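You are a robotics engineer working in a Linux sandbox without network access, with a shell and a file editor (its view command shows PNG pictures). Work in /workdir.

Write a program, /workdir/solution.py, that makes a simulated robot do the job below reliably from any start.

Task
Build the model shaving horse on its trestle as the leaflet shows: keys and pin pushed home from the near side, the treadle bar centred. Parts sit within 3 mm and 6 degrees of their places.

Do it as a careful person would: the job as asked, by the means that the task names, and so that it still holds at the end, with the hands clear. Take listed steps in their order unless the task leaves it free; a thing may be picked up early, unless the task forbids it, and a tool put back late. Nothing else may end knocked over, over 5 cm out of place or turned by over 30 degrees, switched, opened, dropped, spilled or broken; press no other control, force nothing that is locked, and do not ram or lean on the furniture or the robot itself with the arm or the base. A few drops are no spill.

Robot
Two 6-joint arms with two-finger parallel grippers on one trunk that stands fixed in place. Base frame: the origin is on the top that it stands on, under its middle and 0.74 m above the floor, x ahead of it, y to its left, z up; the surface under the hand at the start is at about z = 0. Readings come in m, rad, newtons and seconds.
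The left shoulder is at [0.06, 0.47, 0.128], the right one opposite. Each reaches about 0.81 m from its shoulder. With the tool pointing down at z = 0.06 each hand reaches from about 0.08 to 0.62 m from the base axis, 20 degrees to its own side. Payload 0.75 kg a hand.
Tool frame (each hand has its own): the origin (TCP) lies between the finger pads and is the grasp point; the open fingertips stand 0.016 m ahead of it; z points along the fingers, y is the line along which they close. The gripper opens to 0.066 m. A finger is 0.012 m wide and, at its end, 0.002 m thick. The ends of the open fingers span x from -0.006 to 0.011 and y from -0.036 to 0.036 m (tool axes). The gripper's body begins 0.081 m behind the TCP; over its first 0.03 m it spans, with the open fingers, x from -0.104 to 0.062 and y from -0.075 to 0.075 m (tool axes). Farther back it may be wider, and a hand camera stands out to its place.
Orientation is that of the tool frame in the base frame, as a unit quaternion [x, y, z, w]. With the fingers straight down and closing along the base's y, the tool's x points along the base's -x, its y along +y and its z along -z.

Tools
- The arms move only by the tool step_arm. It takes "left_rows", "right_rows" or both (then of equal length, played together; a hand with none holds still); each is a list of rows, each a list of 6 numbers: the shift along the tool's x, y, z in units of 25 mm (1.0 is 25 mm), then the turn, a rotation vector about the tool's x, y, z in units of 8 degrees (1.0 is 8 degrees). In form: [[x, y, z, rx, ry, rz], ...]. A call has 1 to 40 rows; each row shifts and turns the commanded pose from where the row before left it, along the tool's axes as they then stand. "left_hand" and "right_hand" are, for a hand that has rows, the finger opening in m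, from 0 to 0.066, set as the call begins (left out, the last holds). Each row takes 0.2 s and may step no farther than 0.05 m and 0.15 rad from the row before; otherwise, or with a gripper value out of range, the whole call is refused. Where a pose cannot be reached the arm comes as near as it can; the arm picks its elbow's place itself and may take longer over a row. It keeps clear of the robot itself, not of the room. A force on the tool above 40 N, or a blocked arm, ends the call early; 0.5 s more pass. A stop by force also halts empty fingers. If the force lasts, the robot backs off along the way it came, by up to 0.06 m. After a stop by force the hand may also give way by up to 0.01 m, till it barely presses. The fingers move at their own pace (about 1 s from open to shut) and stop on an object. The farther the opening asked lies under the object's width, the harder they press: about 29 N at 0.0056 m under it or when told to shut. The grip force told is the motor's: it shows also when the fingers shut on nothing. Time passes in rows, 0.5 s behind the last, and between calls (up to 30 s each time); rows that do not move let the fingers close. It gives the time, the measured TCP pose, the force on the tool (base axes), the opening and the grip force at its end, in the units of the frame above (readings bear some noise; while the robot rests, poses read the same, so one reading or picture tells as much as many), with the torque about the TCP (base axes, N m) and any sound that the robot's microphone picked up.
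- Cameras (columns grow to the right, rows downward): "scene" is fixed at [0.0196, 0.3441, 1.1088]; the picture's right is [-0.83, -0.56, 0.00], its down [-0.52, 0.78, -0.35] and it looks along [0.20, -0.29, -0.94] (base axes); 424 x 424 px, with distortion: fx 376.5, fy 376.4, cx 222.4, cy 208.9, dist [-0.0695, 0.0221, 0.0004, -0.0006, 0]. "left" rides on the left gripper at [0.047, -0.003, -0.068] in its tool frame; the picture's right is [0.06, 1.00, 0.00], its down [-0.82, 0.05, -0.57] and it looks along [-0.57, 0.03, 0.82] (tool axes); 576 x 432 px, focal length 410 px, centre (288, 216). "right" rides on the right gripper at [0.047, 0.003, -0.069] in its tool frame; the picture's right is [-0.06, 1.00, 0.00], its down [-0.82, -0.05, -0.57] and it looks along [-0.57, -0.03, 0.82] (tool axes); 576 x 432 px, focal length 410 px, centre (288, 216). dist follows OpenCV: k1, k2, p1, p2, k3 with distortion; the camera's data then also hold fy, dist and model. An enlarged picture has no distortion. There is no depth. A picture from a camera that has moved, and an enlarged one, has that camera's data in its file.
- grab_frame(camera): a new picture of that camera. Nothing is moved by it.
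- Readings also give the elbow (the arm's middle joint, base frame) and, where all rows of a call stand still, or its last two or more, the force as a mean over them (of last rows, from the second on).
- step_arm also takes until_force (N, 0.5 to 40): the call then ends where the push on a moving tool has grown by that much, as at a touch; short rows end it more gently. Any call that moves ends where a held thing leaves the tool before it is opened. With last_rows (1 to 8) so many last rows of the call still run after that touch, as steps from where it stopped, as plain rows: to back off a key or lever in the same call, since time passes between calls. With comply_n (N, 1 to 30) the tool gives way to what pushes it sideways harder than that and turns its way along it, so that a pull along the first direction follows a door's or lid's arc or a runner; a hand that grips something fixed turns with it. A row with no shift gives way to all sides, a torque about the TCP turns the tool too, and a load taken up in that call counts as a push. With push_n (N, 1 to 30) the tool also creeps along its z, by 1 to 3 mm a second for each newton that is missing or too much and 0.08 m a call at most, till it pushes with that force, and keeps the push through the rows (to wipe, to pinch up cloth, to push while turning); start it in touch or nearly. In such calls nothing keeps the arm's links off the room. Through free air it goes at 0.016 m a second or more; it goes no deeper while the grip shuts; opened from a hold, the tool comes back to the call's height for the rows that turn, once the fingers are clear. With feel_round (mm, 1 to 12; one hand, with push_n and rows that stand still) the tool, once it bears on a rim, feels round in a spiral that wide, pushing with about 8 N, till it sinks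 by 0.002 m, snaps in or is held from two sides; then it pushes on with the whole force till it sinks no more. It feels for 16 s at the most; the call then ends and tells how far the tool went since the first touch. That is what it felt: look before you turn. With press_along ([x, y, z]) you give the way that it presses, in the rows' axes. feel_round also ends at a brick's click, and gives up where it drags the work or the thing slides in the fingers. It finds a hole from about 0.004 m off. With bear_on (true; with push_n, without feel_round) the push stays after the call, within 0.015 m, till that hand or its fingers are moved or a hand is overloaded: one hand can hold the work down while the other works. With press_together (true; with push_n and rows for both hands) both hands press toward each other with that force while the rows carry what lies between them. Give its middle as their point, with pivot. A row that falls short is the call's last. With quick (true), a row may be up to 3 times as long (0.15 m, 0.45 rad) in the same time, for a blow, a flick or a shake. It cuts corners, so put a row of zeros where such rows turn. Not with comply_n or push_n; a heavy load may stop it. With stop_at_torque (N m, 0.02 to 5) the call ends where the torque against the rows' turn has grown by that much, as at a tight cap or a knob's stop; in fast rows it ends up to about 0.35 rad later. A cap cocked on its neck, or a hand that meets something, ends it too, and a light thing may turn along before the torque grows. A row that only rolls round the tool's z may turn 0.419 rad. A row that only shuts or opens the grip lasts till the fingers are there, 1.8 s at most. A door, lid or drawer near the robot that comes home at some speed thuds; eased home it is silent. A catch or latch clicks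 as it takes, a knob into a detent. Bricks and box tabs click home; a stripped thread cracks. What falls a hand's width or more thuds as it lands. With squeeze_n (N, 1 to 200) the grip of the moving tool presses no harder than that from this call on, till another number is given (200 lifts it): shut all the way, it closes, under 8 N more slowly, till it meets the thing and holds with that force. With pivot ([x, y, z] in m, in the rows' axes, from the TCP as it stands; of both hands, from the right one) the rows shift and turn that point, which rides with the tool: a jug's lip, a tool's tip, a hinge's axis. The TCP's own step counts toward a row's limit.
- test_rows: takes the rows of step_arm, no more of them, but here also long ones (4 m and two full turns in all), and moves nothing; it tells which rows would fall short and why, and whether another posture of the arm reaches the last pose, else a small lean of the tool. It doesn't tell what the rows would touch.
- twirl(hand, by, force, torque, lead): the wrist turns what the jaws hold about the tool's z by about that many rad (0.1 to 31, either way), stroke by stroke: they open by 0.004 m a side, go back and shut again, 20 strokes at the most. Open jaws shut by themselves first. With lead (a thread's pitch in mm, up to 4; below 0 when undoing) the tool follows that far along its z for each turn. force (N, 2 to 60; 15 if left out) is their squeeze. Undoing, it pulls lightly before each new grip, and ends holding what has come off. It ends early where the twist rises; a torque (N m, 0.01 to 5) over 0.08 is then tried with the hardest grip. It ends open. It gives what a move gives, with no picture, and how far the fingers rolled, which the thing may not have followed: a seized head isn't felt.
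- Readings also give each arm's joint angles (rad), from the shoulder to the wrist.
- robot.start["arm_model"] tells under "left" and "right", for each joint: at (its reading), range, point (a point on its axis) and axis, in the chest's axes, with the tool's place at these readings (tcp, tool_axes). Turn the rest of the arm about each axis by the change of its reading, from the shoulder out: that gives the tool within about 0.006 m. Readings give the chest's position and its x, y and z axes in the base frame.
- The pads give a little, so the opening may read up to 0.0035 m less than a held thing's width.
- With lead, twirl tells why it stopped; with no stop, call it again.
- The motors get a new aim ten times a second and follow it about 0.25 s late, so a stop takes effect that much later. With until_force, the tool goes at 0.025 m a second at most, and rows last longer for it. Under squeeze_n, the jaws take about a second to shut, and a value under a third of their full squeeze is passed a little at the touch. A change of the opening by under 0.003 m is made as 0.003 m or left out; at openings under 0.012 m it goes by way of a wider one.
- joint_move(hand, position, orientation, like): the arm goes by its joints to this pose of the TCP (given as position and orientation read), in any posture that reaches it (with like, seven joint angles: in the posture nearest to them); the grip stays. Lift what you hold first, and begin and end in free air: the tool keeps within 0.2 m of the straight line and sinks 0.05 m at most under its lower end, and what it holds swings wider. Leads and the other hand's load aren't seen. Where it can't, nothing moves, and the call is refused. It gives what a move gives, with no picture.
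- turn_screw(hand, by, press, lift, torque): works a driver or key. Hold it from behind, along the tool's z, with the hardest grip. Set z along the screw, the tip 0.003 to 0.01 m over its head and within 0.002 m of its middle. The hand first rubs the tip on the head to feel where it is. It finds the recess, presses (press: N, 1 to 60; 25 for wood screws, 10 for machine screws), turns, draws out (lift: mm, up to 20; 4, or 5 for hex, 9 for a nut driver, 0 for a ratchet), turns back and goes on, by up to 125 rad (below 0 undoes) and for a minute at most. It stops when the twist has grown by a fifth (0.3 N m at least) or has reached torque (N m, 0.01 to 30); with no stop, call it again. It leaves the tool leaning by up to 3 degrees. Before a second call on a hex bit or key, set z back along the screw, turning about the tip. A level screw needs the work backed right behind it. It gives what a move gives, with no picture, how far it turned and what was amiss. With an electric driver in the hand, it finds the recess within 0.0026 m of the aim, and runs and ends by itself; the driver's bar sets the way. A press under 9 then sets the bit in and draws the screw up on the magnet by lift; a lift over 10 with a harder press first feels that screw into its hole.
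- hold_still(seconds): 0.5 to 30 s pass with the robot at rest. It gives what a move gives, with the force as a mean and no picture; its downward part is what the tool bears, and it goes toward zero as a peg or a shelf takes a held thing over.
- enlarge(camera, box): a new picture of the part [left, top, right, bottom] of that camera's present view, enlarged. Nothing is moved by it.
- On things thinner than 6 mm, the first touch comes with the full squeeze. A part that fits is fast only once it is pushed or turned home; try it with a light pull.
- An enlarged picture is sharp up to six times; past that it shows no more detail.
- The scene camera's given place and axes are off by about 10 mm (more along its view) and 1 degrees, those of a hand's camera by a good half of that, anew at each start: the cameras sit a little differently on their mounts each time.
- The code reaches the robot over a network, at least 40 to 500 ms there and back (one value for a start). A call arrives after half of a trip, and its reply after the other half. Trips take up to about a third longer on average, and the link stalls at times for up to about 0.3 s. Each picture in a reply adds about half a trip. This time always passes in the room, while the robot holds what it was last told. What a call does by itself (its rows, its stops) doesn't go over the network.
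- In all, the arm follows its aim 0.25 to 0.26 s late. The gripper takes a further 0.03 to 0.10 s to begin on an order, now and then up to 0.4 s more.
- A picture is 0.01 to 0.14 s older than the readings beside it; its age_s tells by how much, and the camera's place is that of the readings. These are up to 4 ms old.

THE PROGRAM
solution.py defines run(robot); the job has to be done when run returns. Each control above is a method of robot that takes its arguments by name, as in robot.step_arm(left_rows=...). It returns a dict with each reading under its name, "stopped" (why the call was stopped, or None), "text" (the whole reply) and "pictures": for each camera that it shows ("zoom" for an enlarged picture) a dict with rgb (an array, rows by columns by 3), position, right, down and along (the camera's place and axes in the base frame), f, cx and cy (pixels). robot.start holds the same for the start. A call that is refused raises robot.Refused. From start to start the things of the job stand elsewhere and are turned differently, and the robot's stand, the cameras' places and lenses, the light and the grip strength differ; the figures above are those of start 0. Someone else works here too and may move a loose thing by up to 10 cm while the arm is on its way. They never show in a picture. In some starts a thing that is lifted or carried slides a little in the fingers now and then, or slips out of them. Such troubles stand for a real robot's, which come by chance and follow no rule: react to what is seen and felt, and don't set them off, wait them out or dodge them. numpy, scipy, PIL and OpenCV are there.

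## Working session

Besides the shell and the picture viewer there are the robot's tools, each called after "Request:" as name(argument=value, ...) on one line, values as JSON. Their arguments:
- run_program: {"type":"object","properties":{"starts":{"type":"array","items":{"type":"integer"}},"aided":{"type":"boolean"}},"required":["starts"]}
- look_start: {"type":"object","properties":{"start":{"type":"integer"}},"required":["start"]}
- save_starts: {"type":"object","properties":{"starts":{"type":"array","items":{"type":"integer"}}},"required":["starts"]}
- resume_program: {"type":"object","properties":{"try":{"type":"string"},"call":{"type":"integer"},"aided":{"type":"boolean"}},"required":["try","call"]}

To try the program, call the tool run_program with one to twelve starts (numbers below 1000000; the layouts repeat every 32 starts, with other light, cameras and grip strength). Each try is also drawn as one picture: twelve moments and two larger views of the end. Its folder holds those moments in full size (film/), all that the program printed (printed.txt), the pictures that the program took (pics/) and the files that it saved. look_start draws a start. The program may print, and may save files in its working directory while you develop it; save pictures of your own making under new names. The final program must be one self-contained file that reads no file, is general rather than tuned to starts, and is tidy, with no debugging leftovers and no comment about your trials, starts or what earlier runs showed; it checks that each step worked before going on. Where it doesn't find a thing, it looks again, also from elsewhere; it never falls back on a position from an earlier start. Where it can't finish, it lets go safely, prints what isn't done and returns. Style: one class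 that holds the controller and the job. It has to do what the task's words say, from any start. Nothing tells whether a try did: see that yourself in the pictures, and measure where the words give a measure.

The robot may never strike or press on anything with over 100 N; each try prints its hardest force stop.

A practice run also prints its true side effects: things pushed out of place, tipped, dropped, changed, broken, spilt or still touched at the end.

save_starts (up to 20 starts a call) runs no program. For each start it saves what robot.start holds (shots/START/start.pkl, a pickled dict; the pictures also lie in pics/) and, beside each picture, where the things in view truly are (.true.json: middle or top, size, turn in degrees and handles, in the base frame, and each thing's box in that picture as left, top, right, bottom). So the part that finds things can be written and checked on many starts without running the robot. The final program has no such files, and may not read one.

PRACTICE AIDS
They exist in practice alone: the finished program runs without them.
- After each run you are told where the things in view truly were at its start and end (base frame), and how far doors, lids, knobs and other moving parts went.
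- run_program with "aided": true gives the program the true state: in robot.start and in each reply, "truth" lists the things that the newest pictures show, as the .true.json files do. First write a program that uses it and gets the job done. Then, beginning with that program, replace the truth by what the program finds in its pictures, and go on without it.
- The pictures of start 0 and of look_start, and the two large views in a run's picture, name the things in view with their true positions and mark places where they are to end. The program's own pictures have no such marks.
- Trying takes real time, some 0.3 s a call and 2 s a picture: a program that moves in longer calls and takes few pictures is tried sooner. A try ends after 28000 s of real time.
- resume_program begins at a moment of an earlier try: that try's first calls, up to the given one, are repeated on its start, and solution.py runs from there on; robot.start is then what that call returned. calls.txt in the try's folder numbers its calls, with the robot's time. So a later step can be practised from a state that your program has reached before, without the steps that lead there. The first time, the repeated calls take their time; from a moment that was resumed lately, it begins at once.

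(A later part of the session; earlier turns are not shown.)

```bash
cd /workdir && cat src/g_survey.py; sed -n '30,330p' runs/022_start3/log.txt | cut -c1-170 | head -230
```

```text
    # ------------------------------------------------------------ getting to know the arms and the room

    def find_mount(self, arm, views):
        """Measure where a camera sits from the open fingers, which are all that stays put in its pictures."""
        view = changed(views[0], tone=np.mean([each.tone for each in views], 0), frame=arm.mount, blockers=[], balls=None)
        model, loose = fingers(WIDE_OPEN), lens_freedom(view, 5 * MM, 0.6 * DEG)
        tool = best_fit([view], [body(model, np.eye(4), loose)], reach=16, tries=150).frames[0]
        arm.mount = inverse(tool) @ arm.mount

    def sight_trestle(self, view, frame, tries):
        """Measure where a view's camera is with regard to the trestle, which is near a pose; tells how well."""
        loose = lens_freedom(view, 10 * MM, 2.5 * DEG)
        result = best_fit([view], [body(TRESTLE.model, frame, loose)], reach=12, tries=tries)
        seen = inverse(result.frames[0]) @ view.frame
        noise = np.diag([0.7 * MM] * 3 + [0.2 * DEG] * 3) ** 2
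        return Record(view=view, camera=seen, hits=result.hits.sum(), share=result.shares[0],
                      weights=np.linalg.cholesky(np.linalg.inv(result.covariances[0] + noise)).T)

    def calibrate(self, sightings):
        """Fit both arms' small errors, and the trestle's place, to where the cameras were seen to be."""
        spreads = np.repeat([3 * MM, 1.5 * DEG, 1.5 * DEG, 1.5 * DEG, 3 * MM, 2 * DEG], 3)
        start = self.trestle.frame

        def misses(values):
            self.trestle.frame = nudged(start, np.array([*values[:2] * 0.05, 0, 0, 0, values[2] * 0.2]))
            parts = [values]
            for arm, errors in zip(self.arms, values[3:].reshape(2, -1) * spreads):
                arm.chain = changed(arm.drawn, base=nudged(arm.drawn.base, errors[:6]), offsets=errors[6:12],
                                    flange=nudged(at(x=3.3), errors[12:]))
                own = [each for each in sightings if each.view.arm is arm]
                if own:
                    cameras = tool_at(arm.chain, np.array([each.view.joints for each in own])) @ arm.mount
                    twists = twist_between(cameras, self.trestle.frame @ np.array([each.camera for each in own]))
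                    parts += [each.weights @ twist for each, twist in zip(own, twists)]
            return np.concatenate(parts)

        return misses(least_squares(misses, np.zeros(39), loss='soft_l1', f_scale=2, max_nfev=30).x)[39:]

    def find_walls(self, views):
        """Take the walls to stand where the table is last seen."""
        for view in views:
            ground = ground_points(view)
            on_table = ~grown(stuff_shares(view, view.arm.table)['table'] < 0.8, 4)
            ground = ground[grown(on_table, 4) & (np.linalg.norm(ground - view.frame[:3, 3], axis=2) < 0.65)]
            if len(ground) > 1000:
                self.walls = np.maximum(self.walls, np.percentile(ground[:, :2], 99.9, axis=0))

    def solids(self, without=()):
        """The models and poses of the things that stand about or are held."""
        loads = [(arm.load, self.tool(arm) @ arm.grip) for arm in self.arms if arm.load]
        return ([(thing.kind.model, thing.frame) for thing in self.standing(without)]
                + [(thing.kind.model, frame) for thing, frame in loads if not any(thing is each for each in without)])

    def resting_poses(self, kind, point):
        """The ways in which a thing can rest at a point, on the table or on a holder that stands there."""
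        height = 0.0
        for holder in self.standing():
            if kind.name in holder.kind.holds and np.all(np.abs(place(inverse(holder.frame), point)[:2])
                                                    < holder.kind.model.corners.max(0)[:2] + 10 * MM):
                height = holder.kind.floor
        return [shifted(rest, np.r_[point[:2], height]) for rest in kind.rests]

    def clearest(self, thing, views, frame, count):
        """The numbers of the views that show most of a thing at a pose."""
        others = self.solids([thing])
        sizes = [len(visible_edges(view, thing.kind.model, frame, others).local) for view in views]
        return [k for k in np.argsort(sizes)[::-1][:count] if sizes[k] >= 0.4 * max(sizes)]

    def identify(self, thing, views, frame):
        """Fit a thing, and the poses of it that look alike, to some views."""
        model, others = thing.kind.model, self.solids([thing])
        views = [changed(view, freedoms=[lens_freedom(view, 1 * MM, 0.15 * DEG)]) for view in views]
        best = None
        for tilt, tries in ((2 * DEG, 3), (15 * DEG, 10)):
            for alike in thing.kind.alike:
                start = frame @ alike
                loose = resting_freedom(model, start, 3 * MM, 4 * DEG, 1 * MM + 0.5 * tilt * model.radius, tilt)
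                result = best_fit(views, [body(model, start, loose)], others, 6, tries)
                if best is None or result.merit > best.merit * (1 + tilt):
                    best = result
            if best.shares[0] > 0.62 or model.radius > 0.07:
                break
        return best

    def signs(self, views, without=(), walls=None):
        limits = np.array([NEAR_RIGHT_CORNER, self.walls - 2 * MM if walls is None else walls])
        return [evidence(view, self.solids(without), limits) for view in views]

    def find_leaflet(self, views):
        frame = cover_colour(views, self.signs(views, walls=(9, 9)), LEAFLET.model, self.random)
        frame = frame if frame[0, 1] > 0 else frame @ HALF_TURN
        loose = resting_freedom(LEAFLET.model, frame, 6 * MM, 1.5 * DEG)
        self.things[1].frame = best_fit(views, [body(LEAFLET.model, frame, loose)], self.solids(), tries=6).frames[0]

    def learn_arms(self, views, close_views):
        """Calibrate both arms against the trestle, which is known only roughly; tells whether that worked."""
        ways = [self.trestle.frame @ way for way in TRESTLE.alike]
        trials = [[self.sight_trestle(view, frame, 14) for view in close_views] for frame in ways]
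        best = np.argmax([sum(each.hits * each.share ** 2 for each in trial) for trial in trials])
        self.trestle.frame, sightings = ways[best], trials[best]
        for tries in (10, 3, 0):
            sightings = [each for each in sightings if each.share > 0.7 and each.hits > 150]
            while sightings:
                misses = np.linalg.norm(self.calibrate(sightings).reshape(-1, 6), axis=1)
                if misses.max() < 5:
                    break
                del sightings[misses.argmax()]
            if tries:
                sightings = [self.sight_trestle(self.placed(view), self.trestle.frame, tries) for view in views + close_views]
        return all(sum(each.view.arm is arm for each in sightings) >= 4 for arm in self.arms)

    def find(self, thing, views):
        """Search views for a thing whose place is not known; tells whether it was found."""
        kind, guesses = thing.kind, []
        signs = self.signs(views, [thing])
        if kind is LEVER:
            guesses += [(1.0, holder.frame @ at(x, 0, 8)) for holder in self.standing() if holder.kind is BLOCK for x in (-60, 60)]
        for view, sign in zip(views, signs):
            for point in patches_of(view, sign, kind) if view.frame[2, 2] < -0.85 else ():
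                guesses += [best_outline(view, sign, kind.model, frame, kind.model.radius)
                            for frame in self.resting_poses(kind, point)]
        best, tried = 0.2, []
        for score, frame in sorted(guesses, key=lambda guess: -guess[0]):
            if score < 0.1 or len(tried) == 5 or any(gap_between(frame, other)[0] < 5 * MM for other in tried):
                continue
            tried.append(frame)
            chosen = self.clearest(thing, views, frame, 3)
            result = self.identify(thing, [views[k] for k in chosen], frame)
            merit = result.shares[0] * agreement([(views[k], signs[k]) for k in chosen], kind.model, result.frames[0])
            if merit > best:
                best, thing.frame = merit, result.frames[0]
        return best > 0.2

    def survey(self, arm, places):
        """Views straight down on some places of the table."""
        return [self.look(arm) for x, y in places if self.watch(arm, np.array([x, y, 0]), 80 * DEG, 0.42)]

    def tour(self, scatter=0.0):
        """Views of the whole table."""
        views = []
        for arm in self.arms:
            places = np.multiply(SURVEY_PLACES, [1, -arm.side]) + self.random.normal(0, scatter, (len(SURVEY_PLACES), 2))
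            views += self.survey(arm, places)
            self.park(arm)
        return views

    def explore(self):
        """Get to know the cameras, the arms, the room and the kit; tells whether the trestle was found."""
        for action, arm in itertools.product((self.renew_command, self.park), self.arms):
            action(arm)
        for attempt in range(3):
            views = self.tour(0.03 * attempt)
            for arm in self.arms:
                own = [view for view in views if view.arm is arm]
                self.find_mount(arm, own)
                arm.table = table_colour(own)
            views = [self.placed(view) for view in views]
            self.trestle.frame = cover_colour(views, self.signs(views, [self.trestle]), TRESTLE.model, self.random)
            close_views = []
            for arm in self.arms:
                for dip, distance, swing, roll, aside in TRESTLE_VIEWS:
                    point = place(self.trestle.frame, TRESTLE.model.middle) - arm.side * aside * Y
                    if self.watch(arm, point, dip * DEG, distance, [swing * DEG], roll * DEG):
                        close_views.append(self.look(arm))
                self.park(arm)
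            if self.learn_arms(views, close_views):
                views = [self.placed(view) for view in views + close_views]
                self.find_walls(views)
                self.find_leaflet(views)
                for thing in self.things[2:]:
                    self.find(thing, views)
                self.unexplored = []
                return True
        return False

    def nearest_arm(self, point):
        return self.arms[int(point[1] < 0)]

    def search(self, thing):
        """Look for a thing round where it was, and then all over the table; tells whether it was found."""
        last, thing.frame, thing.state = thing.frame, None, 'loose'
        if last is not None:
            arm = self.nearest_arm(last[:3, 3])
            self.park(self.other(arm))
            if self.find(thing, self.survey(arm, last[:2, 3] + [[0, 0.04], [0, -0.04]])):
                return True
            self.park(arm)
        return any(self.find(thing, self.tour(scatter)) for scatter in (0.03, 0.06))

    def inspect(self, thing):
        """Measure a loose part from close by and see which way round it is; tells whether it is still there."""
        kind = thing.kind
        middle = place(thing.frame, kind.model.middle)
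        arm = self.nearest_arm(middle)
        self.park(self.other(arm))
        if not self.watch(arm, middle, 65 * DEG, 0.2 + kind.model.radius, subject=thing):
            return True
        view = self.look(arm, middle, 1.3 * kind.model.radius + 20 * MM)
        results = [self.locate(thing, view, thing.frame @ alike) for alike in kind.alike]
        best = max(results, key=lambda result: result.merit)
        if not best.there:
            return False
        thing.frame = best.frames[0]
        if kind.mark:
            point, axis = place(thing.frame, np.multiply(kind.mark[0], MM)), thing.frame[:3, :3] @ kind.mark[1]
            swing = np.arctan2(axis[1], axis[0]) - self.heading(arm, point)
            if self.watch(arm, point, (30 if abs(axis[2]) < 0.7 else 70) * DEG, 0.19, [swing, swing + np.pi], subject=thing):
                view = self.look(arm, point, 30 * MM)
                thing.frame = max((thing.frame @ alike for alike in kind.alike), key=lambda frame: best_fit(
                    [view], [body(kind.model, frame, freedom(point, 3 * MM, 1.5 * DEG))], self.solids([thing]), 24, 6).merit)
        return True
[65 128s]   - glide True L by [ -0.14  -0.67 -12.62] left [0.57 0.14 0.66][-0.47 -0.24 -0.19] 
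[66 129s]   - glide True L by [  3.88  -0.64 -24.1 ] left [-0.06  0.51  0.87][-0.04  0.1  -0.13] 
[67 129s]   - locate  #4 sh 0.78 col 0.95 m 165 d [-0.06 -0.01  0.  ][0.01 0.1  0.12] arm [-0.02  0.02 -0.11][-0.05 -0.4  -0.01] 
[68 130s]   - glide True L by [0.04 0.46 0.98] left [-1.64  0.32 -1.77][0.28 0.46 0.14] 
[69 130s]   - glide True L by [-1.64  0.32 -1.77] left [-0.35 -0.16  0.3 ][-0.01 -0.15 -0.06] 
[71 132s]   - glide True L by [ 0.  0. 40.] left [ 1.01 -1.22 -0.02][-0.13  0.06  0.23] 
[72 132s]   - fit_grip  sh 0.75 gap 17.2 [ 0.19 -0.13  0.31][ 0.13  0.08 -0.03]#5 
[72 132s]  < pick True  (6s)
[72 132s]  > insert L
[75 139s]   - look_on True eye [-11.34 -19.79   1.66] 
[76 139s]   - fit_camera True R #6 sh 0.68 [-2.   -1.4   0.86][-0.05  0.3  -0.19] 
[79 143s]   - fit_grip  sh 0.79 gap 16.9 [-0.86  0.09  4.47][-0.1  -1.07 -0.38]#7 
[79 143s]   - fit_camera True L #8 sh 0.95 [-0.67 -0.42  0.23][ 0.37 -0.42 -0.19] 
[79 143s]   - fit_all True #9 sh 0.75/0.78 hits [179. 238.][102. 354.] arm [-0.16 -0.09 -0.36][-0.18 -0.16 -0.08] 
[79 143s]   - progress  depth 32.9 off [-0.45  0.47  0.  ] ang [ 0.57  0.11 -0.36] 
[80 144s]   - glide True L by [  0.39  -0.25 -13.38] left [-0.68 -1.23  0.49][-0.37  0.08  0.37] 
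[82 145s]   - fit_grip  sh 0.81 gap 16.9 [-0.94 -0.04 -0.23][ 0.03 -0.83 -0.34]#10 
[82 145s]   - fit_all True #11 sh 0.75/0.79 hits [194. 265.][ 96. 354.] arm [-0.03  0.22 -0.22][ 0.05 -0.07 -0.22] 
[82 145s]   - progress  depth 18.8 off [-2.02  0.66  0.  ] ang [-0.08  0.49 -0.7 ] 
[83 145s]   - glide True L by [-0.61 -1.39  0.71] left [-0.14 -0.25  0.71][ 0.16 -0.45 -0.53] 
[85 146s]   - fit_grip  sh 0.81 gap 16.9 [-0.54  0.07 -0.28][-0.08 -0.55 -0.45]#12 
[85 146s]   - fit_all True #13 sh 0.74/0.77 hits [190. 257.][ 93. 356.] arm [0.7  0.08 0.33][-0.19  0.05 -0.11] 
[85 146s]   - progress  depth 19.3 off [0.33 0.27 0.  ] ang [-0.62 -0.3   0.2 ] 
[86 147s]   - glide True L by [ -1.14  -0.23 -12.25] left [ 0.54 -0.75 -6.25][0.6  0.53 0.05] 
[88 148s]   - fit_grip  sh 0.78 gap 16.9 [-0.79 -0.02 -0.07][-0.01 -0.65 -0.63]#14 
[88 148s]   - fit_all True #15 sh 0.73/0.75 hits [175. 233.][106. 321.] arm [-0.06 -0.59  0.32][0.45 0.27 0.13] 
[88 148s]   - progress  depth 13.4 off [ 0.02 -0.38  0.  ] ang [ 0.29 -0.06 -0.16] 
[90 149s]   - glide True L by [0.   0.   6.59] left [-1.12 -0.29 -0.33][-0.12  0.27  0.14] 
[92 150s]   - fit_grip  sh 0.78 gap 16.9 [-0.75  0.16 -0.23][-0.18 -0.67 -0.88]#16 
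[92 150s]   - fit_all True #17 sh 0.73/0.74 hits [177. 251.][102. 356.] arm [ 0.01  0.48 -0.24][-0.3  -0.06  0.11] 
[92 150s]   - progress  depth 19.5 off [-0.58  1.35  0.  ] ang [ 0.75 -0.35 -0.05] 
[93 150s]   - glide True L by [-0.15 -1.1   0.02] left [ 0.39  0.34 -1.62][0.32 0.08 0.13] 
< truncated lines 245-256 >
...] 
[104 156s]   - fit_grip  sh 0.78 gap 16.9 [-0.84  0.11 -0.21][-0.12 -0.73 -0.89]#24 
[104 156s]   - fit_all True #25 sh 0.74/0.76 hits [183. 256.][102. 360.] arm [-0.83 -0.07 -0.34][ 0.2  -0.43 -0.04] 
[104 156s]   - progress  depth 18.7 off [-1.1  -0.46  0.  ] ang [0.25 0.19 0.33] 
[105 156s]   - glide True L by [ 0.9  -0.72  0.81] left [ 0.93  0.53 -0.78][ 0.1  -0.06  0.24] 
[107 157s]   - fit_grip  sh 0.81 gap 16.9 [-0.57  0.06 -0.23][-0.08 -0.54 -0.54]#26 
[107 158s]   - fit_all True #27 sh 0.75/0.78 hits [185. 263.][100. 365.] arm [0.31 0.07 0.37][-0.2   0.1   0.04] 
[107 158s]   - progress  depth 20.7 off [ 0.82 -0.71  0.  ] ang [-0.09 -0.33 -0.32] 
[108 158s]   - glide True L by [  0.52   0.41 -13.66] left [ 0.42 -0.5  -0.65][ 0.13 -0.07 -0.06] 
[110 159s]   - fit_grip  sh 0.82 gap 16.9 [-0.66  0.04 -0.23][-0.04 -0.61 -0.54]#28 
[110 160s]   - fit_all True #29 sh 0.74/0.77 hits [182. 231.][110. 321.] arm [ 0.47 -0.35 -0.09][ 0.49  0.26 -0.14] 
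[110 160s]   - progress  depth 7.6 off [-0.54 -0.44  0.  ] ang [-0.37  0.5  -0.48] 
[111 160s]   - glide True L by [ -0.11   0.17 -11.57] left [ 0.3  -0.43 -4.75][ 0.31  0.4  -0.08] 
[113 162s]   - fit_grip  sh 0.78 gap 16.9 [-1.26 -0.24 -0.21][ 0.17 -1.11 -0.74]#30 
[113 162s]   - fit_all True #31 sh 0.74/0.77 hits [179. 230.][114. 303.] arm [ 0.15 -0.29  0.13][ 0.32  0.06 -0.15] 
[113 162s]   - progress  depth 0.9 off [-0.23 -0.47  0.  ] ang [-0.34  0.25 -0.08] 
[113 162s]  < insert True  (30s)
[113 162s]  - progress  depth 0.9 off [-0.23 -0.47  0.  ] ang [-0.34  0.25 -0.08] 
[113 162s]  > release L started
[117 164s]   - glide True L by [ 4.12  0.55 39.78] left [-0.21  0.96 -2.1 ][-0.02  0.35  0.09] 
[117 164s]  < release   
[119 165s]  - fit_all True #32 sh 0.77/0.81 hits [152. 234.][141. 329.] arm [-1.19  0.6   0.46][-0.22 -0.61  0.2 ] 
[119 165s]  - progress  depth 1.1 off [-0.36 -0.64  0.  ] ang [ 0.1   0.56 -0.3 ] 
[119 165s]  - progress  depth 1.1 off [-0.36 -0.64  0.  ] ang [ 0.1   0.56 -0.3 ] 
[119 165s]  - check  riser:built@[32.28 18.    9.11] prog [1.12 0.74 0.64] 
[119 165s] < build True  (48s)
[119 165s] > build 1
[120 165s]  === checkpoint 120 riser
[120 165s]  > inspect riser:loose@[61.15 49.38 -0.11]
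[123 170s]   - locate  #33 sh 0.83 col 0.88 m 157 d [-0.01  0.37  0.01][-0.07  0.04 -0.4 ] arm [-0.02 -0.42 -0.37][ 0.14 -0.11 -0.01] 
[123 170s]   - locate  #34 sh 0.81 col 0.88 m 146 d [0.06 0.32 0.01][-0.05  0.06 -0.19] arm [-0.11 -0.36 -0.37][ 0.09 -0.16 -0.02] 
[125 172s]  < inspect True  (7s)
[125 172s]  - plan  riser:loose@[61.15 49.42 -0.11] L cost 0.5 at [ 0.  0. 78.] z [-0.  0. -1.] w 14 side 1 end 0 
[125 172s]  > pick L riser:loose@[61.15 49.42 -0.11]
[128 175s]   - locate  #35 sh 0.88 col 0.55 m 154 d [-0.55 -0.22  0.04][ 0.05 -0.05  0.16] arm [ 0.59  0.26 -1.34][-0.17  0.13 -0.02] 
[129 175s]   - glide True L by [ -1.25  -0.97 -12.57] left [ 1.15 -0.57  2.09][ 0.08 -0.38 -0.11] 
[130 176s]   - glide True L by [ 1.15 -0.57  2.09] left [-1.45 -0.55 -2.04][-0.38  0.55 -0.11] 
[131 176s]   - glide True L by [-1.45 -0.55 -2.04] left [-0.99  1.87  0.38][0.32 0.18 0.33] 
[132 176s]   - glide True L by [ -0.99   2.   -24.62] left [ 1.05 -1.34  1.9 ][-0.05 -0.4  -0.03] 
[133 177s]   - locate  #36 sh 0.81 col 0.54 m 155 d [ 0.03 -0.12  0.01][ 0.02 -0.03  0.17] arm [-0.01  0.14 -0.24][-0.08  0.12 -0.02] 
[134 178s]   - glide True L by [ 1.06 -1.64  2.15] left [1.49 0.04 0.41][-0.12 -0.25  0.01] 
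[135 178s]   - glide True L by [1.49 0.04 0.41] left [-2.63  0.99 -1.38][-0.05  0.51  0.07] 
[136 178s]   - glide True L by [-2.63  0.99 -1.38] left [0.81 0.19 0.41][ 0.18 -0.43 -0.34] 
[138 180s]   - glide True L by [ 0.  0. 40.] left [-2.07 -0.77 -1.52][ 0.    0.2  -0.28] 
[139 180s]   - fit_grip  sh 0.81 gap 13.4 [-0.21  0.35 -0.46][-0.31 -0.25  0.04]#37 
[139 180s]  < pick True  (8s)
[139 180s]  > insert L
[141 186s]   - look_on True eye [-11.04 -19.26   5.72] 
[142 187s]   - fit_camera True R #38 sh 0.74 [-2.32 -0.66  1.05][-0.12  0.14 -0.22] 
[145 190s]   - fit_grip  sh 0.78 gap 13.0 [-1.66 -0.56  5.02][ 0.43 -1.71 -1.8 ]#39 
[145 190s]   - fit_camera True L #40 sh 0.83 [ 0.52 -1.2  -0.74][-0.05  0.1   0.06] 
[145 190s]   - fit_all True #41 sh 0.76/0.72 hits [179. 192.][182. 536.] arm [0.08 1.88 1.06][-0.1   0.15 -0.06] 
[145 190s]   - progress  depth 30.9 off [-2.21  0.01  0.  ] ang [-0.61 -1.08  2.21] 
[146 191s]   - glide True L by [ -0.48  -3.87 -11.41] left [-0.63  1.52 -0.9 ][ 0.57 -0.1  -0.  ] 
[148 192s]   - fit_grip  sh 0.80 gap 13.0 [ 0.02 -0.02  0.01][0.01 0.02 0.11]#42 
[148 192s]   - fit_all True #43 sh 0.77/0.75 hits [174. 256.][179. 530.] arm [-0.    0.36 -0.61][-0.19 -0.1  -0.13] 
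[148 192s]   - progress  depth 20.5 off [2.22 0.53 0.  ] ang [ 0.02 -1.03 -1.26] 
[149 192s]   - glide True L by [-0.55  0.68 -0.98] left [-1.43  0.16 -1.76][-0.04  0.54 -0.18] 
[151 193s]   - fit_grip  sh 0.78 gap 13.0 [ 0.01 -0.1   0.61][ 0.15  0.28 -0.8 ]#44 
[151 194s]   - fit_all True #45 sh 0.76/0.74 hits [169. 246.][165. 533.] arm [0.09 0.06 0.47][-0.33  0.09 -0.08] 
[151 194s]   - progress  depth 21.6 off [0.76 2.08 0.  ] ang [ 0.37 -0.26  0.12] 
[152 194s]   - glide True L by [-1.58  0.2  -2.09] left [ 1.53 -0.75  2.21][-0.38 -0.68 -0.11] 
[154 195s]   - fit_grip  sh 0.77 gap 13.0 [0.05 0.03 0.33][ 0.05  0.18 -0.74]#46 
[154 195s]   - fit_all True #47 sh 0.76/0.72 hits [171. 245.][179. 525.] arm [-0.25 -0.34 -0.27][ 0.36 -0.06  0.13] 
[154 195s]   - progress  depth 17.3 off [-1.7  -2.49  0.  ] ang [-0.47  0.7   0.15] 
[156 196s]   - glide True L by [0.   0.   2.75] left [0.02 0.   0.01][-0.15 -0.11 -0.01] 
[158 197s]   - fit_grip  sh 0.77 gap 13.0 [ 0.04 -0.08  0.49][ 0.14  0.24 -0.84]#48 
[158 197s]   - fit_all True #49 sh 0.75/0.71 hits [171. 236.][174. 523.] arm [ 0.13 -0.21  0.1 ][ 0.04 -0.02 -0.  ] 
[158 197s]   - progress  depth 19.8 off [-1.87 -2.65  0.  ] ang [-0.54  0.96  0.18] 
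[159 198s]   - glide True L by [ 1.92 -0.29 -0.21] left [-0.17 -0.84  1.23][ 0.03 -0.11 -0.24] 
[161 199s]   - fit_grip  sh 0.79 gap 13.0 [ 0.04 -0.19  0.62][ 0.23  0.28 -0.9 ]#50 
[161 199s]   - fit_all True #51 sh 0.76/0.73 hits [173. 248.][171. 523.] arm [-0.03  0.29 -0.03][ 0.06  0.05 -0.07] 
[161 199s]   - progress  depth 18.1 off [-1.06 -0.06  0.  ] ang [-0.2   0.03  0.24] 
[162 200s]   - glide True L by [ -0.12  -1.04 -11.14] left [-0.54 -0.33  0.15][-0.29  0.1   0.17] 
[164 201s]   - fit_grip  sh 0.77 gap 13.0 [ 0.12 -0.13  0.42][ 0.17  0.28 -0.72]#52 
[164 201s]   - fit_all True #53 sh 0.75/0.71 hits [168. 222.][169. 509.] arm [-0.39 -0.57 -0.34][ 0.02 -0.16  0.06] 
[164 201s]   - progress  depth 6.4 off [-0.35  0.48  0.  ] ang [ 0.29  0.48 -0.17] 
[165 202s]   - glide True L by [ -0.1    0.32 -10.33] left [ 0.19 -0.68 -4.52][0.24 0.23 0.15] 
[167 202s]   - fit_grip  sh 0.78 gap 13.0 [ 0.01 -0.12  0.16][ 0.17  0.07 -0.78]#54 
[167 203s]   - fit_all True #55 sh 0.75/0.73 hits [176. 218.][174. 498.] arm [ 0.12 -0.    0.27][-0.01 -0.04  0.03] 
[167 203s]   - progress  depth 0.9 off [-0.33  0.28  0.  ] ang [ 0.18 -0.25 -0.17] 
[167 203s]  < insert True  (22s)
[167 203s]  - progress  depth 0.9 off [-0.33  0.28  0.  ] ang [ 0.18 -0.25 -0.17] 
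[167 203s]  > release L started
[171 205s]   - glide True L by [ 0.26 -0.79 39.99] left [-1.36 -0.47  0.02][-0.14  0.06  0.1 ] 
[171 205s]  < release   
[173 206s]  - fit_all True #56 sh 0.79/0.75 hits [152. 227.][352. 487.] arm [ 0.15 -0.86  0.31][0.28 0.07 0.  ] 
[173 206s]  - progress  depth 0.7 off [-0.1   0.61  0.  ] ang [ 0.    0.47 -0.38] 
[173 206s]  - progress  depth 0.7 off [-0.1   0.61  0.  ] ang [ 0.    0.47 -0.38] 
[173 206s]  - check  riser:built@[33.07 12.04  9.07] prog [0.67 0.61 0.61] 
[173 206s] < build True  (41s)
[173 206s] > build 2
[174 206s]  === checkpoint 174 bridge
[174 206s]  > inspect bridge:loose@[35.79 38.37  0.24]
[177 209s]   - locate  #57 sh 0.93 col 0.95 m 161 d [-0.31  0.03 -0.01][ 0.   -0.12  0.16] arm [ 0.33 -0.03  0.38][-0.05  0.27 -0.01] 
[177 209s]   - locate  #58 sh 0.82 col 0.95 m 114 d [-0.28  0.38 -0.03][-0.07 -0.15  0.01] arm [ 0.31 -0.39  0.97][ 0.09  0.31 -0.05] 
[177 209s]  < inspect True  
[177 209s]  - plan  bridge:loose@[35.76 38.38  0.24] L cost 0.8 at [-0.  0. 17.] z [ 0.01  0.01 -1.  ] w 44 side 1 end 0 
[177 209s]  > pick L bridge:loose@[35.76 38.38  0.24]
[180 211s]   - locate  #59 sh 0.88 col 0.93 m 254 d [ 0.64 -0.   -0.  ][ 0.01  0.09 -0.09] arm [-0.65  0.    0.05][-0.02 -0.32  0.01] 
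[181 211s]   - glide True L by [  1.24   0.73 -16.1 ] left [-0.03 -1.58 -0.63][ 0.14  0.31 -0.25] 
[182 212s]   - glide True L by [  0.07  -1.4  -25.63] left [ 0.41  0.83 -0.54][-0.04 -0.3   0.28] 
[183 212s]   - locate  #60 sh 0.79 col 0.94 m 239 d [ 0.04 -0.05 -0.05][-0.22 -0.04 -0.1 ] arm [-0.02 -0.02  1.66][0.89 0.16 0.01] 
[184 213s]   - glide True L by [ 0.46  0.87 -2.25] left [-0.19  0.8  -0.03][-0.11 -0.04 -0.27] 
[186 214s]   - glide True L by [ 0.  0. 40.] left [-3.51 -2.07  1.17][-0.3   0.24  0.01] 
[187 215s]   - fit_grip  sh 0.73 gap 43.8 [-0.1   0.12  0.17][-0.01 -0.1  -0.16]#61 
[187 215s]  < pick True  
[187 215s]  > insert L
[189 221s]   - look_on True eye [  5.56 -30.71  28.  ] 
[190 221s]   - fit_camera True R #62 sh 0.73 [-0.55 -0.83  0.65][-0.08  0.05  0.17] 
[193 224s]   - fit_grip  sh 0.77 gap 43.8 [ 0.32 -0.07 -1.09][-0.02  1.09 -0.06]#63 
[193 224s]   - fit_camera True L #64 sh 0.90 [ 0.19 -0.78 -0.33][ 0.01 -0.07 -0.45] 
[193 224s]   - fit_all True #65 sh 0.80/0.79 hits [303. 138.][30. 72.] arm [-0.16  0.51  1.85][-0.26  0.07  0.16] 
[193 224s]   - progress  depth 68.7 off [-1.13  2.89  0.  ] ang [-0.02  1.18 -0.16] 
[194 225s]   - glide True L by [ -2.63  -1.12 -19.84] left [2.59 0.17 0.41][-0.41 -0.29 -0.14] 
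[196 226s]   - fit_grip  sh 0.78 gap 43.8 [ 1.1  -0.02  0.16][-0.01  0.36  0.02]#66 
[196 226s]   - fit_all True #67 sh 0.81/0.79 hits [303.  28.][37. 63.] arm [0.28 0.3  0.17][-0.19  0.31  0.02] 
[196 226s]   - progress  depth 47.9 off [-1.79 -2.37  0.  ] ang [-0.59  0.65  0.1 ] 
[197 227s]   - glide True L by [ 2.27 -1.36  0.43] left [ 0.67 -0.52  0.1 ][0.04 0.07 0.16] 
[199 228s]   - fit_grip  sh 0.73 gap 43.8 [-1.18 -0.09  0.23][ 0.14 -0.82 -0.1 ]#68 
[199 228s]   - fit_all True #69 sh 0.77/0.74 hits [284.  27.][37. 66.] arm [-0.11  0.25  0.57][-0.09  0.16  0.03] 
[199 228s]   - progress  depth 47.3 off [ 0.25 -0.9   0.  ] ang [-0.25 -0.81  0.01] 
[200 228s]   - glide True L by [ 0.81  0.11 -0.42] left [-0.43  0.58 -1.47][0.39 0.26 0.08] 
[202 229s]   - fit_grip  sh 0.76 gap 43.8 [ 0.04  0.11 -0.25][-0.24  0.3   0.05]#70 
[202 229s]   - fit_all True #71 sh 0.78/0.76 hits [297.  18.][44. 53.] arm [-0.02 -0.26 -1.26][-0.3   0.1  -0.01] 
[202 229s]   - progress  depth 47.8 off [1.07 0.62 0.  ] ang [ 0.32 -0.41 -0.16] 
[203 230s]   - glide True L by [-0.48  0.91 -0.46] left [-0.52  0.71 -0.26][0.21 0.38 0.18] 
[205 231s]   - fit_grip  sh 0.77 gap 43.8 [-0.03 -0.    0.01][0.   0.03 0.01]#72 
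[205 231s]   - fit_all True #73 sh 0.78/0.76 hits [299.  19.][33. 56.] arm [0.04 0.09 0.69][ 0.11  0.02 -0.22] 
[205 231s]   - progress  depth 48.5 off [0.7  1.14 0.  ] ang [ 0.33 -0.12 -0.45] 
[206 232s]   - glide True L by [-0.69  0.58 -0.94] left [ 2.19 -0.88  3.44][-0.62 -0.65  0.2 ] 
[208 233s]   - fit_grip  sh 0.77 gap 43.8 [ 1.01 -0.04 -0.03][-0.08  3.8   0.  ]#74 
[208 233s]   - fit_all True #75 sh 0.74/0.76 hits [309.   1.][ 8. 40.] arm [-0.79 -0.22  0.12][-0.02  0.1   0.15] 
[208 233s]   - progress  depth 48.7 off [-2.09 -3.3   0.  ] ang [-0.59  4.51 -0.08] 
[209 234s]   - glide True L by [ 3.33 -0.61  3.38] left [-1.19  0.25 -0.74][ 0.09  0.07 -0.18] 
[211 235s]   - fit_grip  sh 0.72 gap 43.6 [-0.48 -0.12  0.25][ 0.18 -0.24 -0.17]#76 
[211 235s]   - fit_all True #77 sh 0.77/0.75 hits [289.  69.][32. 62.] arm [ 0.97 -0.33  0.1 ][ 0.14 -0.17 -0.06] 
[211 235s]   - progress  depth 48.0 off [0.98 1.96 0.  ] ang [ 0.05 -0.26  0.33] 
[212 236s]   - glide True L by [-2.34  0.64 -0.57] left [-0.26  0.46 -0.34][ 0.33 -0.11 -0.22] 
[214 237s]   - fit_grip  sh 0.72 gap 43.6 [ 0.02  0.03 -0.2 ][-0.08  0.03  0.03]#78 
[214 237s]   - fit_all True #79 sh 0.77/0.75 hits [292.  68.][44. 64.] arm [ 0.14  0.04 -1.02][-0.22  0.04 -0.  ] 
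[214 237s]   - progress  depth 46.6 off [0.65 0.22 0.  ] ang [-0.15 -0.55  0.23] 
[215 238s]   - glide True L by [ -0.54   0.43 -11.94] left [-0.25  0.28  0.38][-0.02  0.16  0.12] 
[217 239s]   - fit_grip  sh 0.74 gap 43.6 [-0.24  0.31  0.62][-0.68 -0.39  0.2 ]#80 
[217 239s]   - fit_all True #81 sh 0.78/0.78 hits [273.  24.][49. 49.] arm [-0.14 -0.04 -0.46][-0.6  -0.02  0.08] 
[217 239s]   - progress  depth 32.8 off [1.14 0.44 0.  ] ang [ 0.49 -1.02 -0.16] 
[218 240s]   - glide True L by [ -0.23   0.81 -27.75] left [-0.08  0.49 -4.83][0.36 0.4  0.12] 
[220 242s]   - fit_grip  sh 0.61 gap 43.6 [ 1.38 -0.2  -1.21][ 0.67  2.17 -0.12]#82 
[220 242s]   - fit_all True #83 sh 0.76/0.79 hits [246.   0.][92. 10.] arm [-0.33  0.4  -1.18][ 0.44 -0.01 -0.25] 
[220 242s]   - progress  depth 12.9 off [-1.47  0.03  0.  ] ang [-0.04  2.21 -0.35] 
[221 243s]   - glide True L by [  0.4   -0.86 -14.73] left [  0.32   0.72 -10.01][1.38 1.06 0.03] 
[223 244s]   - fit_grip  sh 0.63 gap 43.8 [-0.36 -0.02 -0.71][0.38 6.44 0.28]#84 
[223 244s]   - fit_all True #85 sh 0.65/0.78 hits [222.   0.][102.   9.] arm [ 0.32  0.13 -0.84][ 0.64 -0.76  0.4 ] 
[223 244s]   - progress  depth 11.2 off [1.18 0.16 0.  ] ang [1.47 5.48 0.18] 
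[224 246s]   - glide True L by [ -0.28   2.35 -10.01] left [-0.28  1.36 -6.99][ 0.98  0.2  -0.15] 
[226 247s]   - fit_grip  sh 0.69 gap 43.8 [-0.28 -0.06 -0.74][-0.08  7.43 -0.07]#86 
[226 247s]   - fit_all True #87 sh 0.69/0.83 hits [201.  43.][80. 17.] arm [-0.42  0.88  0.26][-0.01  0.31  0.09] 
[226 247s]   - progress  depth 10.6 off [ 1.29 -0.48  0.  ] ang [-0.22  6.67  0.18] 
[227 248s]   - glide True L by [-0.02  2.56 -8.5 ] left [ 0.43  1.05 -5.63][0.59 0.56 0.01] 
[229 249s]   - fit_grip  sh 0.65 gap 43.8 [-0.    0.02 -1.24][ 0.29  7.98 -0.1 ]#88 
[229 250s]   - fit_all True #89 sh 0.70/0.89 hits [160.  93.][72. 86.] arm [-0.21  0.57  0.07][-0.09  0.12 -0.05] 
[229 250s]   - progress  depth 9.8 off [ 0.13 -0.73  0.  ] ang [0.19 7.27 0.  ] 
[230 251s]   - glide True L by [ 0.61  1.34 -7.36] left [ 0.56 -0.06 -4.57][ 0.42  0.24 -0.05] 
[232 252s]   - fit_grip  sh 0.52 gap 43.8 [ 13.74  -0.01 -11.5 ][-2.65  8.32  1.56]#90 
[232 253s]   - fit_all True #91 sh 0.65/0.76 hits [133. 110.][65. 88.] arm [ 0.65 -0.27 -0.83][ 0.88 -0.79 -0.13] 
[232 253s]   - progress  depth 11.7 off [-17.34   0.03   0.  ] ang [ 3.2   8.68 -0.04] 
[232 253s]  < insert False  (38s)
[232 253s]  - progress  depth 11.7 off [-17.34   0.03   0.  ] ang [ 3.2   8.68 -0.04] 
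[232 253s]  > put_down L
[233 258s]  < put_down   
[233 258s] < build False  (52s)
[233 258s] > put_down L
[234 262s] < put_down   
[235 264s] STOP stopped in row 6 (left hand): the force on the tool passed its limit at 40 N (the readings are from after the stop); the commanded pose is now the measure
[235 264s] - travel False L 
[236 264s] TEXT heard: thud
[236 264s] END
```

View /workdir/runs/022_start3/film.png

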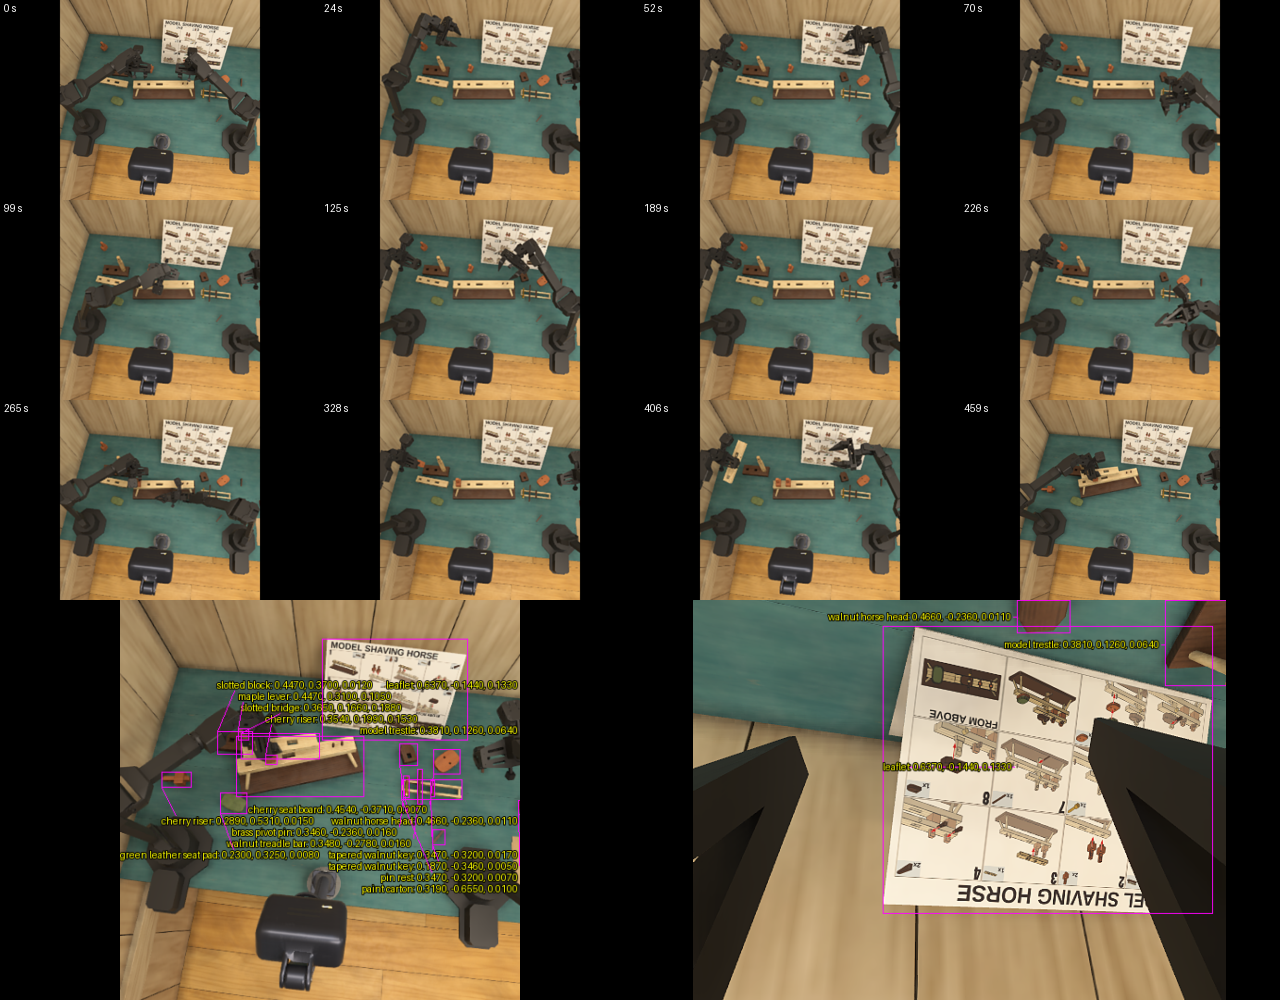

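```bash
cd /workdir && cat dev/core.py | head -80; python3 - <<'E'
import cv2,numpy as np
ims=[cv2.imread(f'runs/022_start3/ov/{n}.jpg') for n in ('067_all','083_all','089_all')]
print([i.shape for i in ims])
w=max(i.shape[1] for i in ims)
cv2.imwrite('/tmp/m.png',np.concatenate([np.pad(i,((0,0),(0,w-i.shape[1]),(0,0))) for i in ims]))
E
```

```text
import glob,pickle,json,sys,time
_src=''.join(open(f).read() for f in sorted(glob.glob('/workdir/src/*.py')))
exec(compile(_src,'solution_all','exec'))
open('/tmp/solution_all','w').write(_src)
np.set_printoptions(precision=4,suppress=True,linewidth=200)
from PIL import Image
def overlay(view,items,scale=1,pitch=2.5,crop=None):
    im=cv2.resize(view.rgb,None,fx=scale,fy=scale,interpolation=cv2.INTER_CUBIC) if scale!=1 else view.rgb.copy()
    for i,(m,f) in enumerate(items):
        e=visible_edges(view,m,f,[x for j,x in enumerate(items) if j!=i],pitch=pitch)
        for p,w in zip(e.pixels,e.weight):
            q=np.round((p+0.5)*scale-0.5).astype(int)
            im[q[1],q[0]]=(0,255,255) if w==1 else (255,0,255)
            if scale>1: im[q[1]:q[1]+2,q[0]:q[0]+2]=im[q[1],q[0]]
    return im
def mont(ims,cols,path='/tmp/m.png',names=None):
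    w=max(i.shape[1] for i in ims); h=max(i.shape[0] for i in ims)
    W=np.zeros((h*((len(ims)+cols-1)//cols),w*cols,3),np.uint8)
    for k,i in enumerate(ims):
        i=np.ascontiguousarray(i)
        if names: cv2.putText(i,str(names[k]),(3,14),cv2.FONT_HERSHEY_SIMPLEX,0.45,(255,255,0),1)
        W[(k//cols)*h:(k//cols)*h+i.shape[0],(k%cols)*w:(k%cols)*w+i.shape[1]]=i
    Image.fromarray(W).save(path)
def shots(run):
    return {s['name']:s for s in pickle.load(open(glob.glob(f'/workdir/runs/{run}*/shots.pkl')[0],'rb'))}
def plot(series,w=300,h=240,title='',line=False):
    """series: list of (x,y,colour)"""
    im=np.full((h,w,3),255,np.uint8)
    xs=np.concatenate([np.ravel(s[0]) for s in series]); ys=np.concatenate([np.ravel(s[1]) for s in series])
    x0,x1,y0,y1=xs.min(),xs.max()+1e-9,ys.min(),ys.max()+1e-9
    f=lambda x,y:(int(40+(x-x0)/(x1-x0)*(w-50)),int(h-20-(y-y0)/(y1-y0)*(h-40)))
    if y0<0<y1: cv2.line(im,f(x0,0),f(x1,0),(200,200,200))
    if x0<0<x1: cv2.line(im,f(0,y0),f(0,y1),(200,200,200))
    for x,y,c in series:
        P=[f(a,b) for a,b in zip(x,y)]
        for p in P: cv2.circle(im,p,2,c,-1)
        if line:
            for p,q in zip(P,P[1:]): cv2.line(im,p,q,c)
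    for t,p in ((f'{y1:.3g}',(0,24)),(f'{y0:.3g}',(0,h-20)),(f'{x0:.3g}',(35,h-5)),(f'{x1:.3g}',(w-45,h-5)),(title,(60,12))): cv2.putText(im,t,p,0,0.38,(0,0,0))
    return im
[(432, 1152, 3), (432, 1152, 3), (432, 1152, 3)]
```

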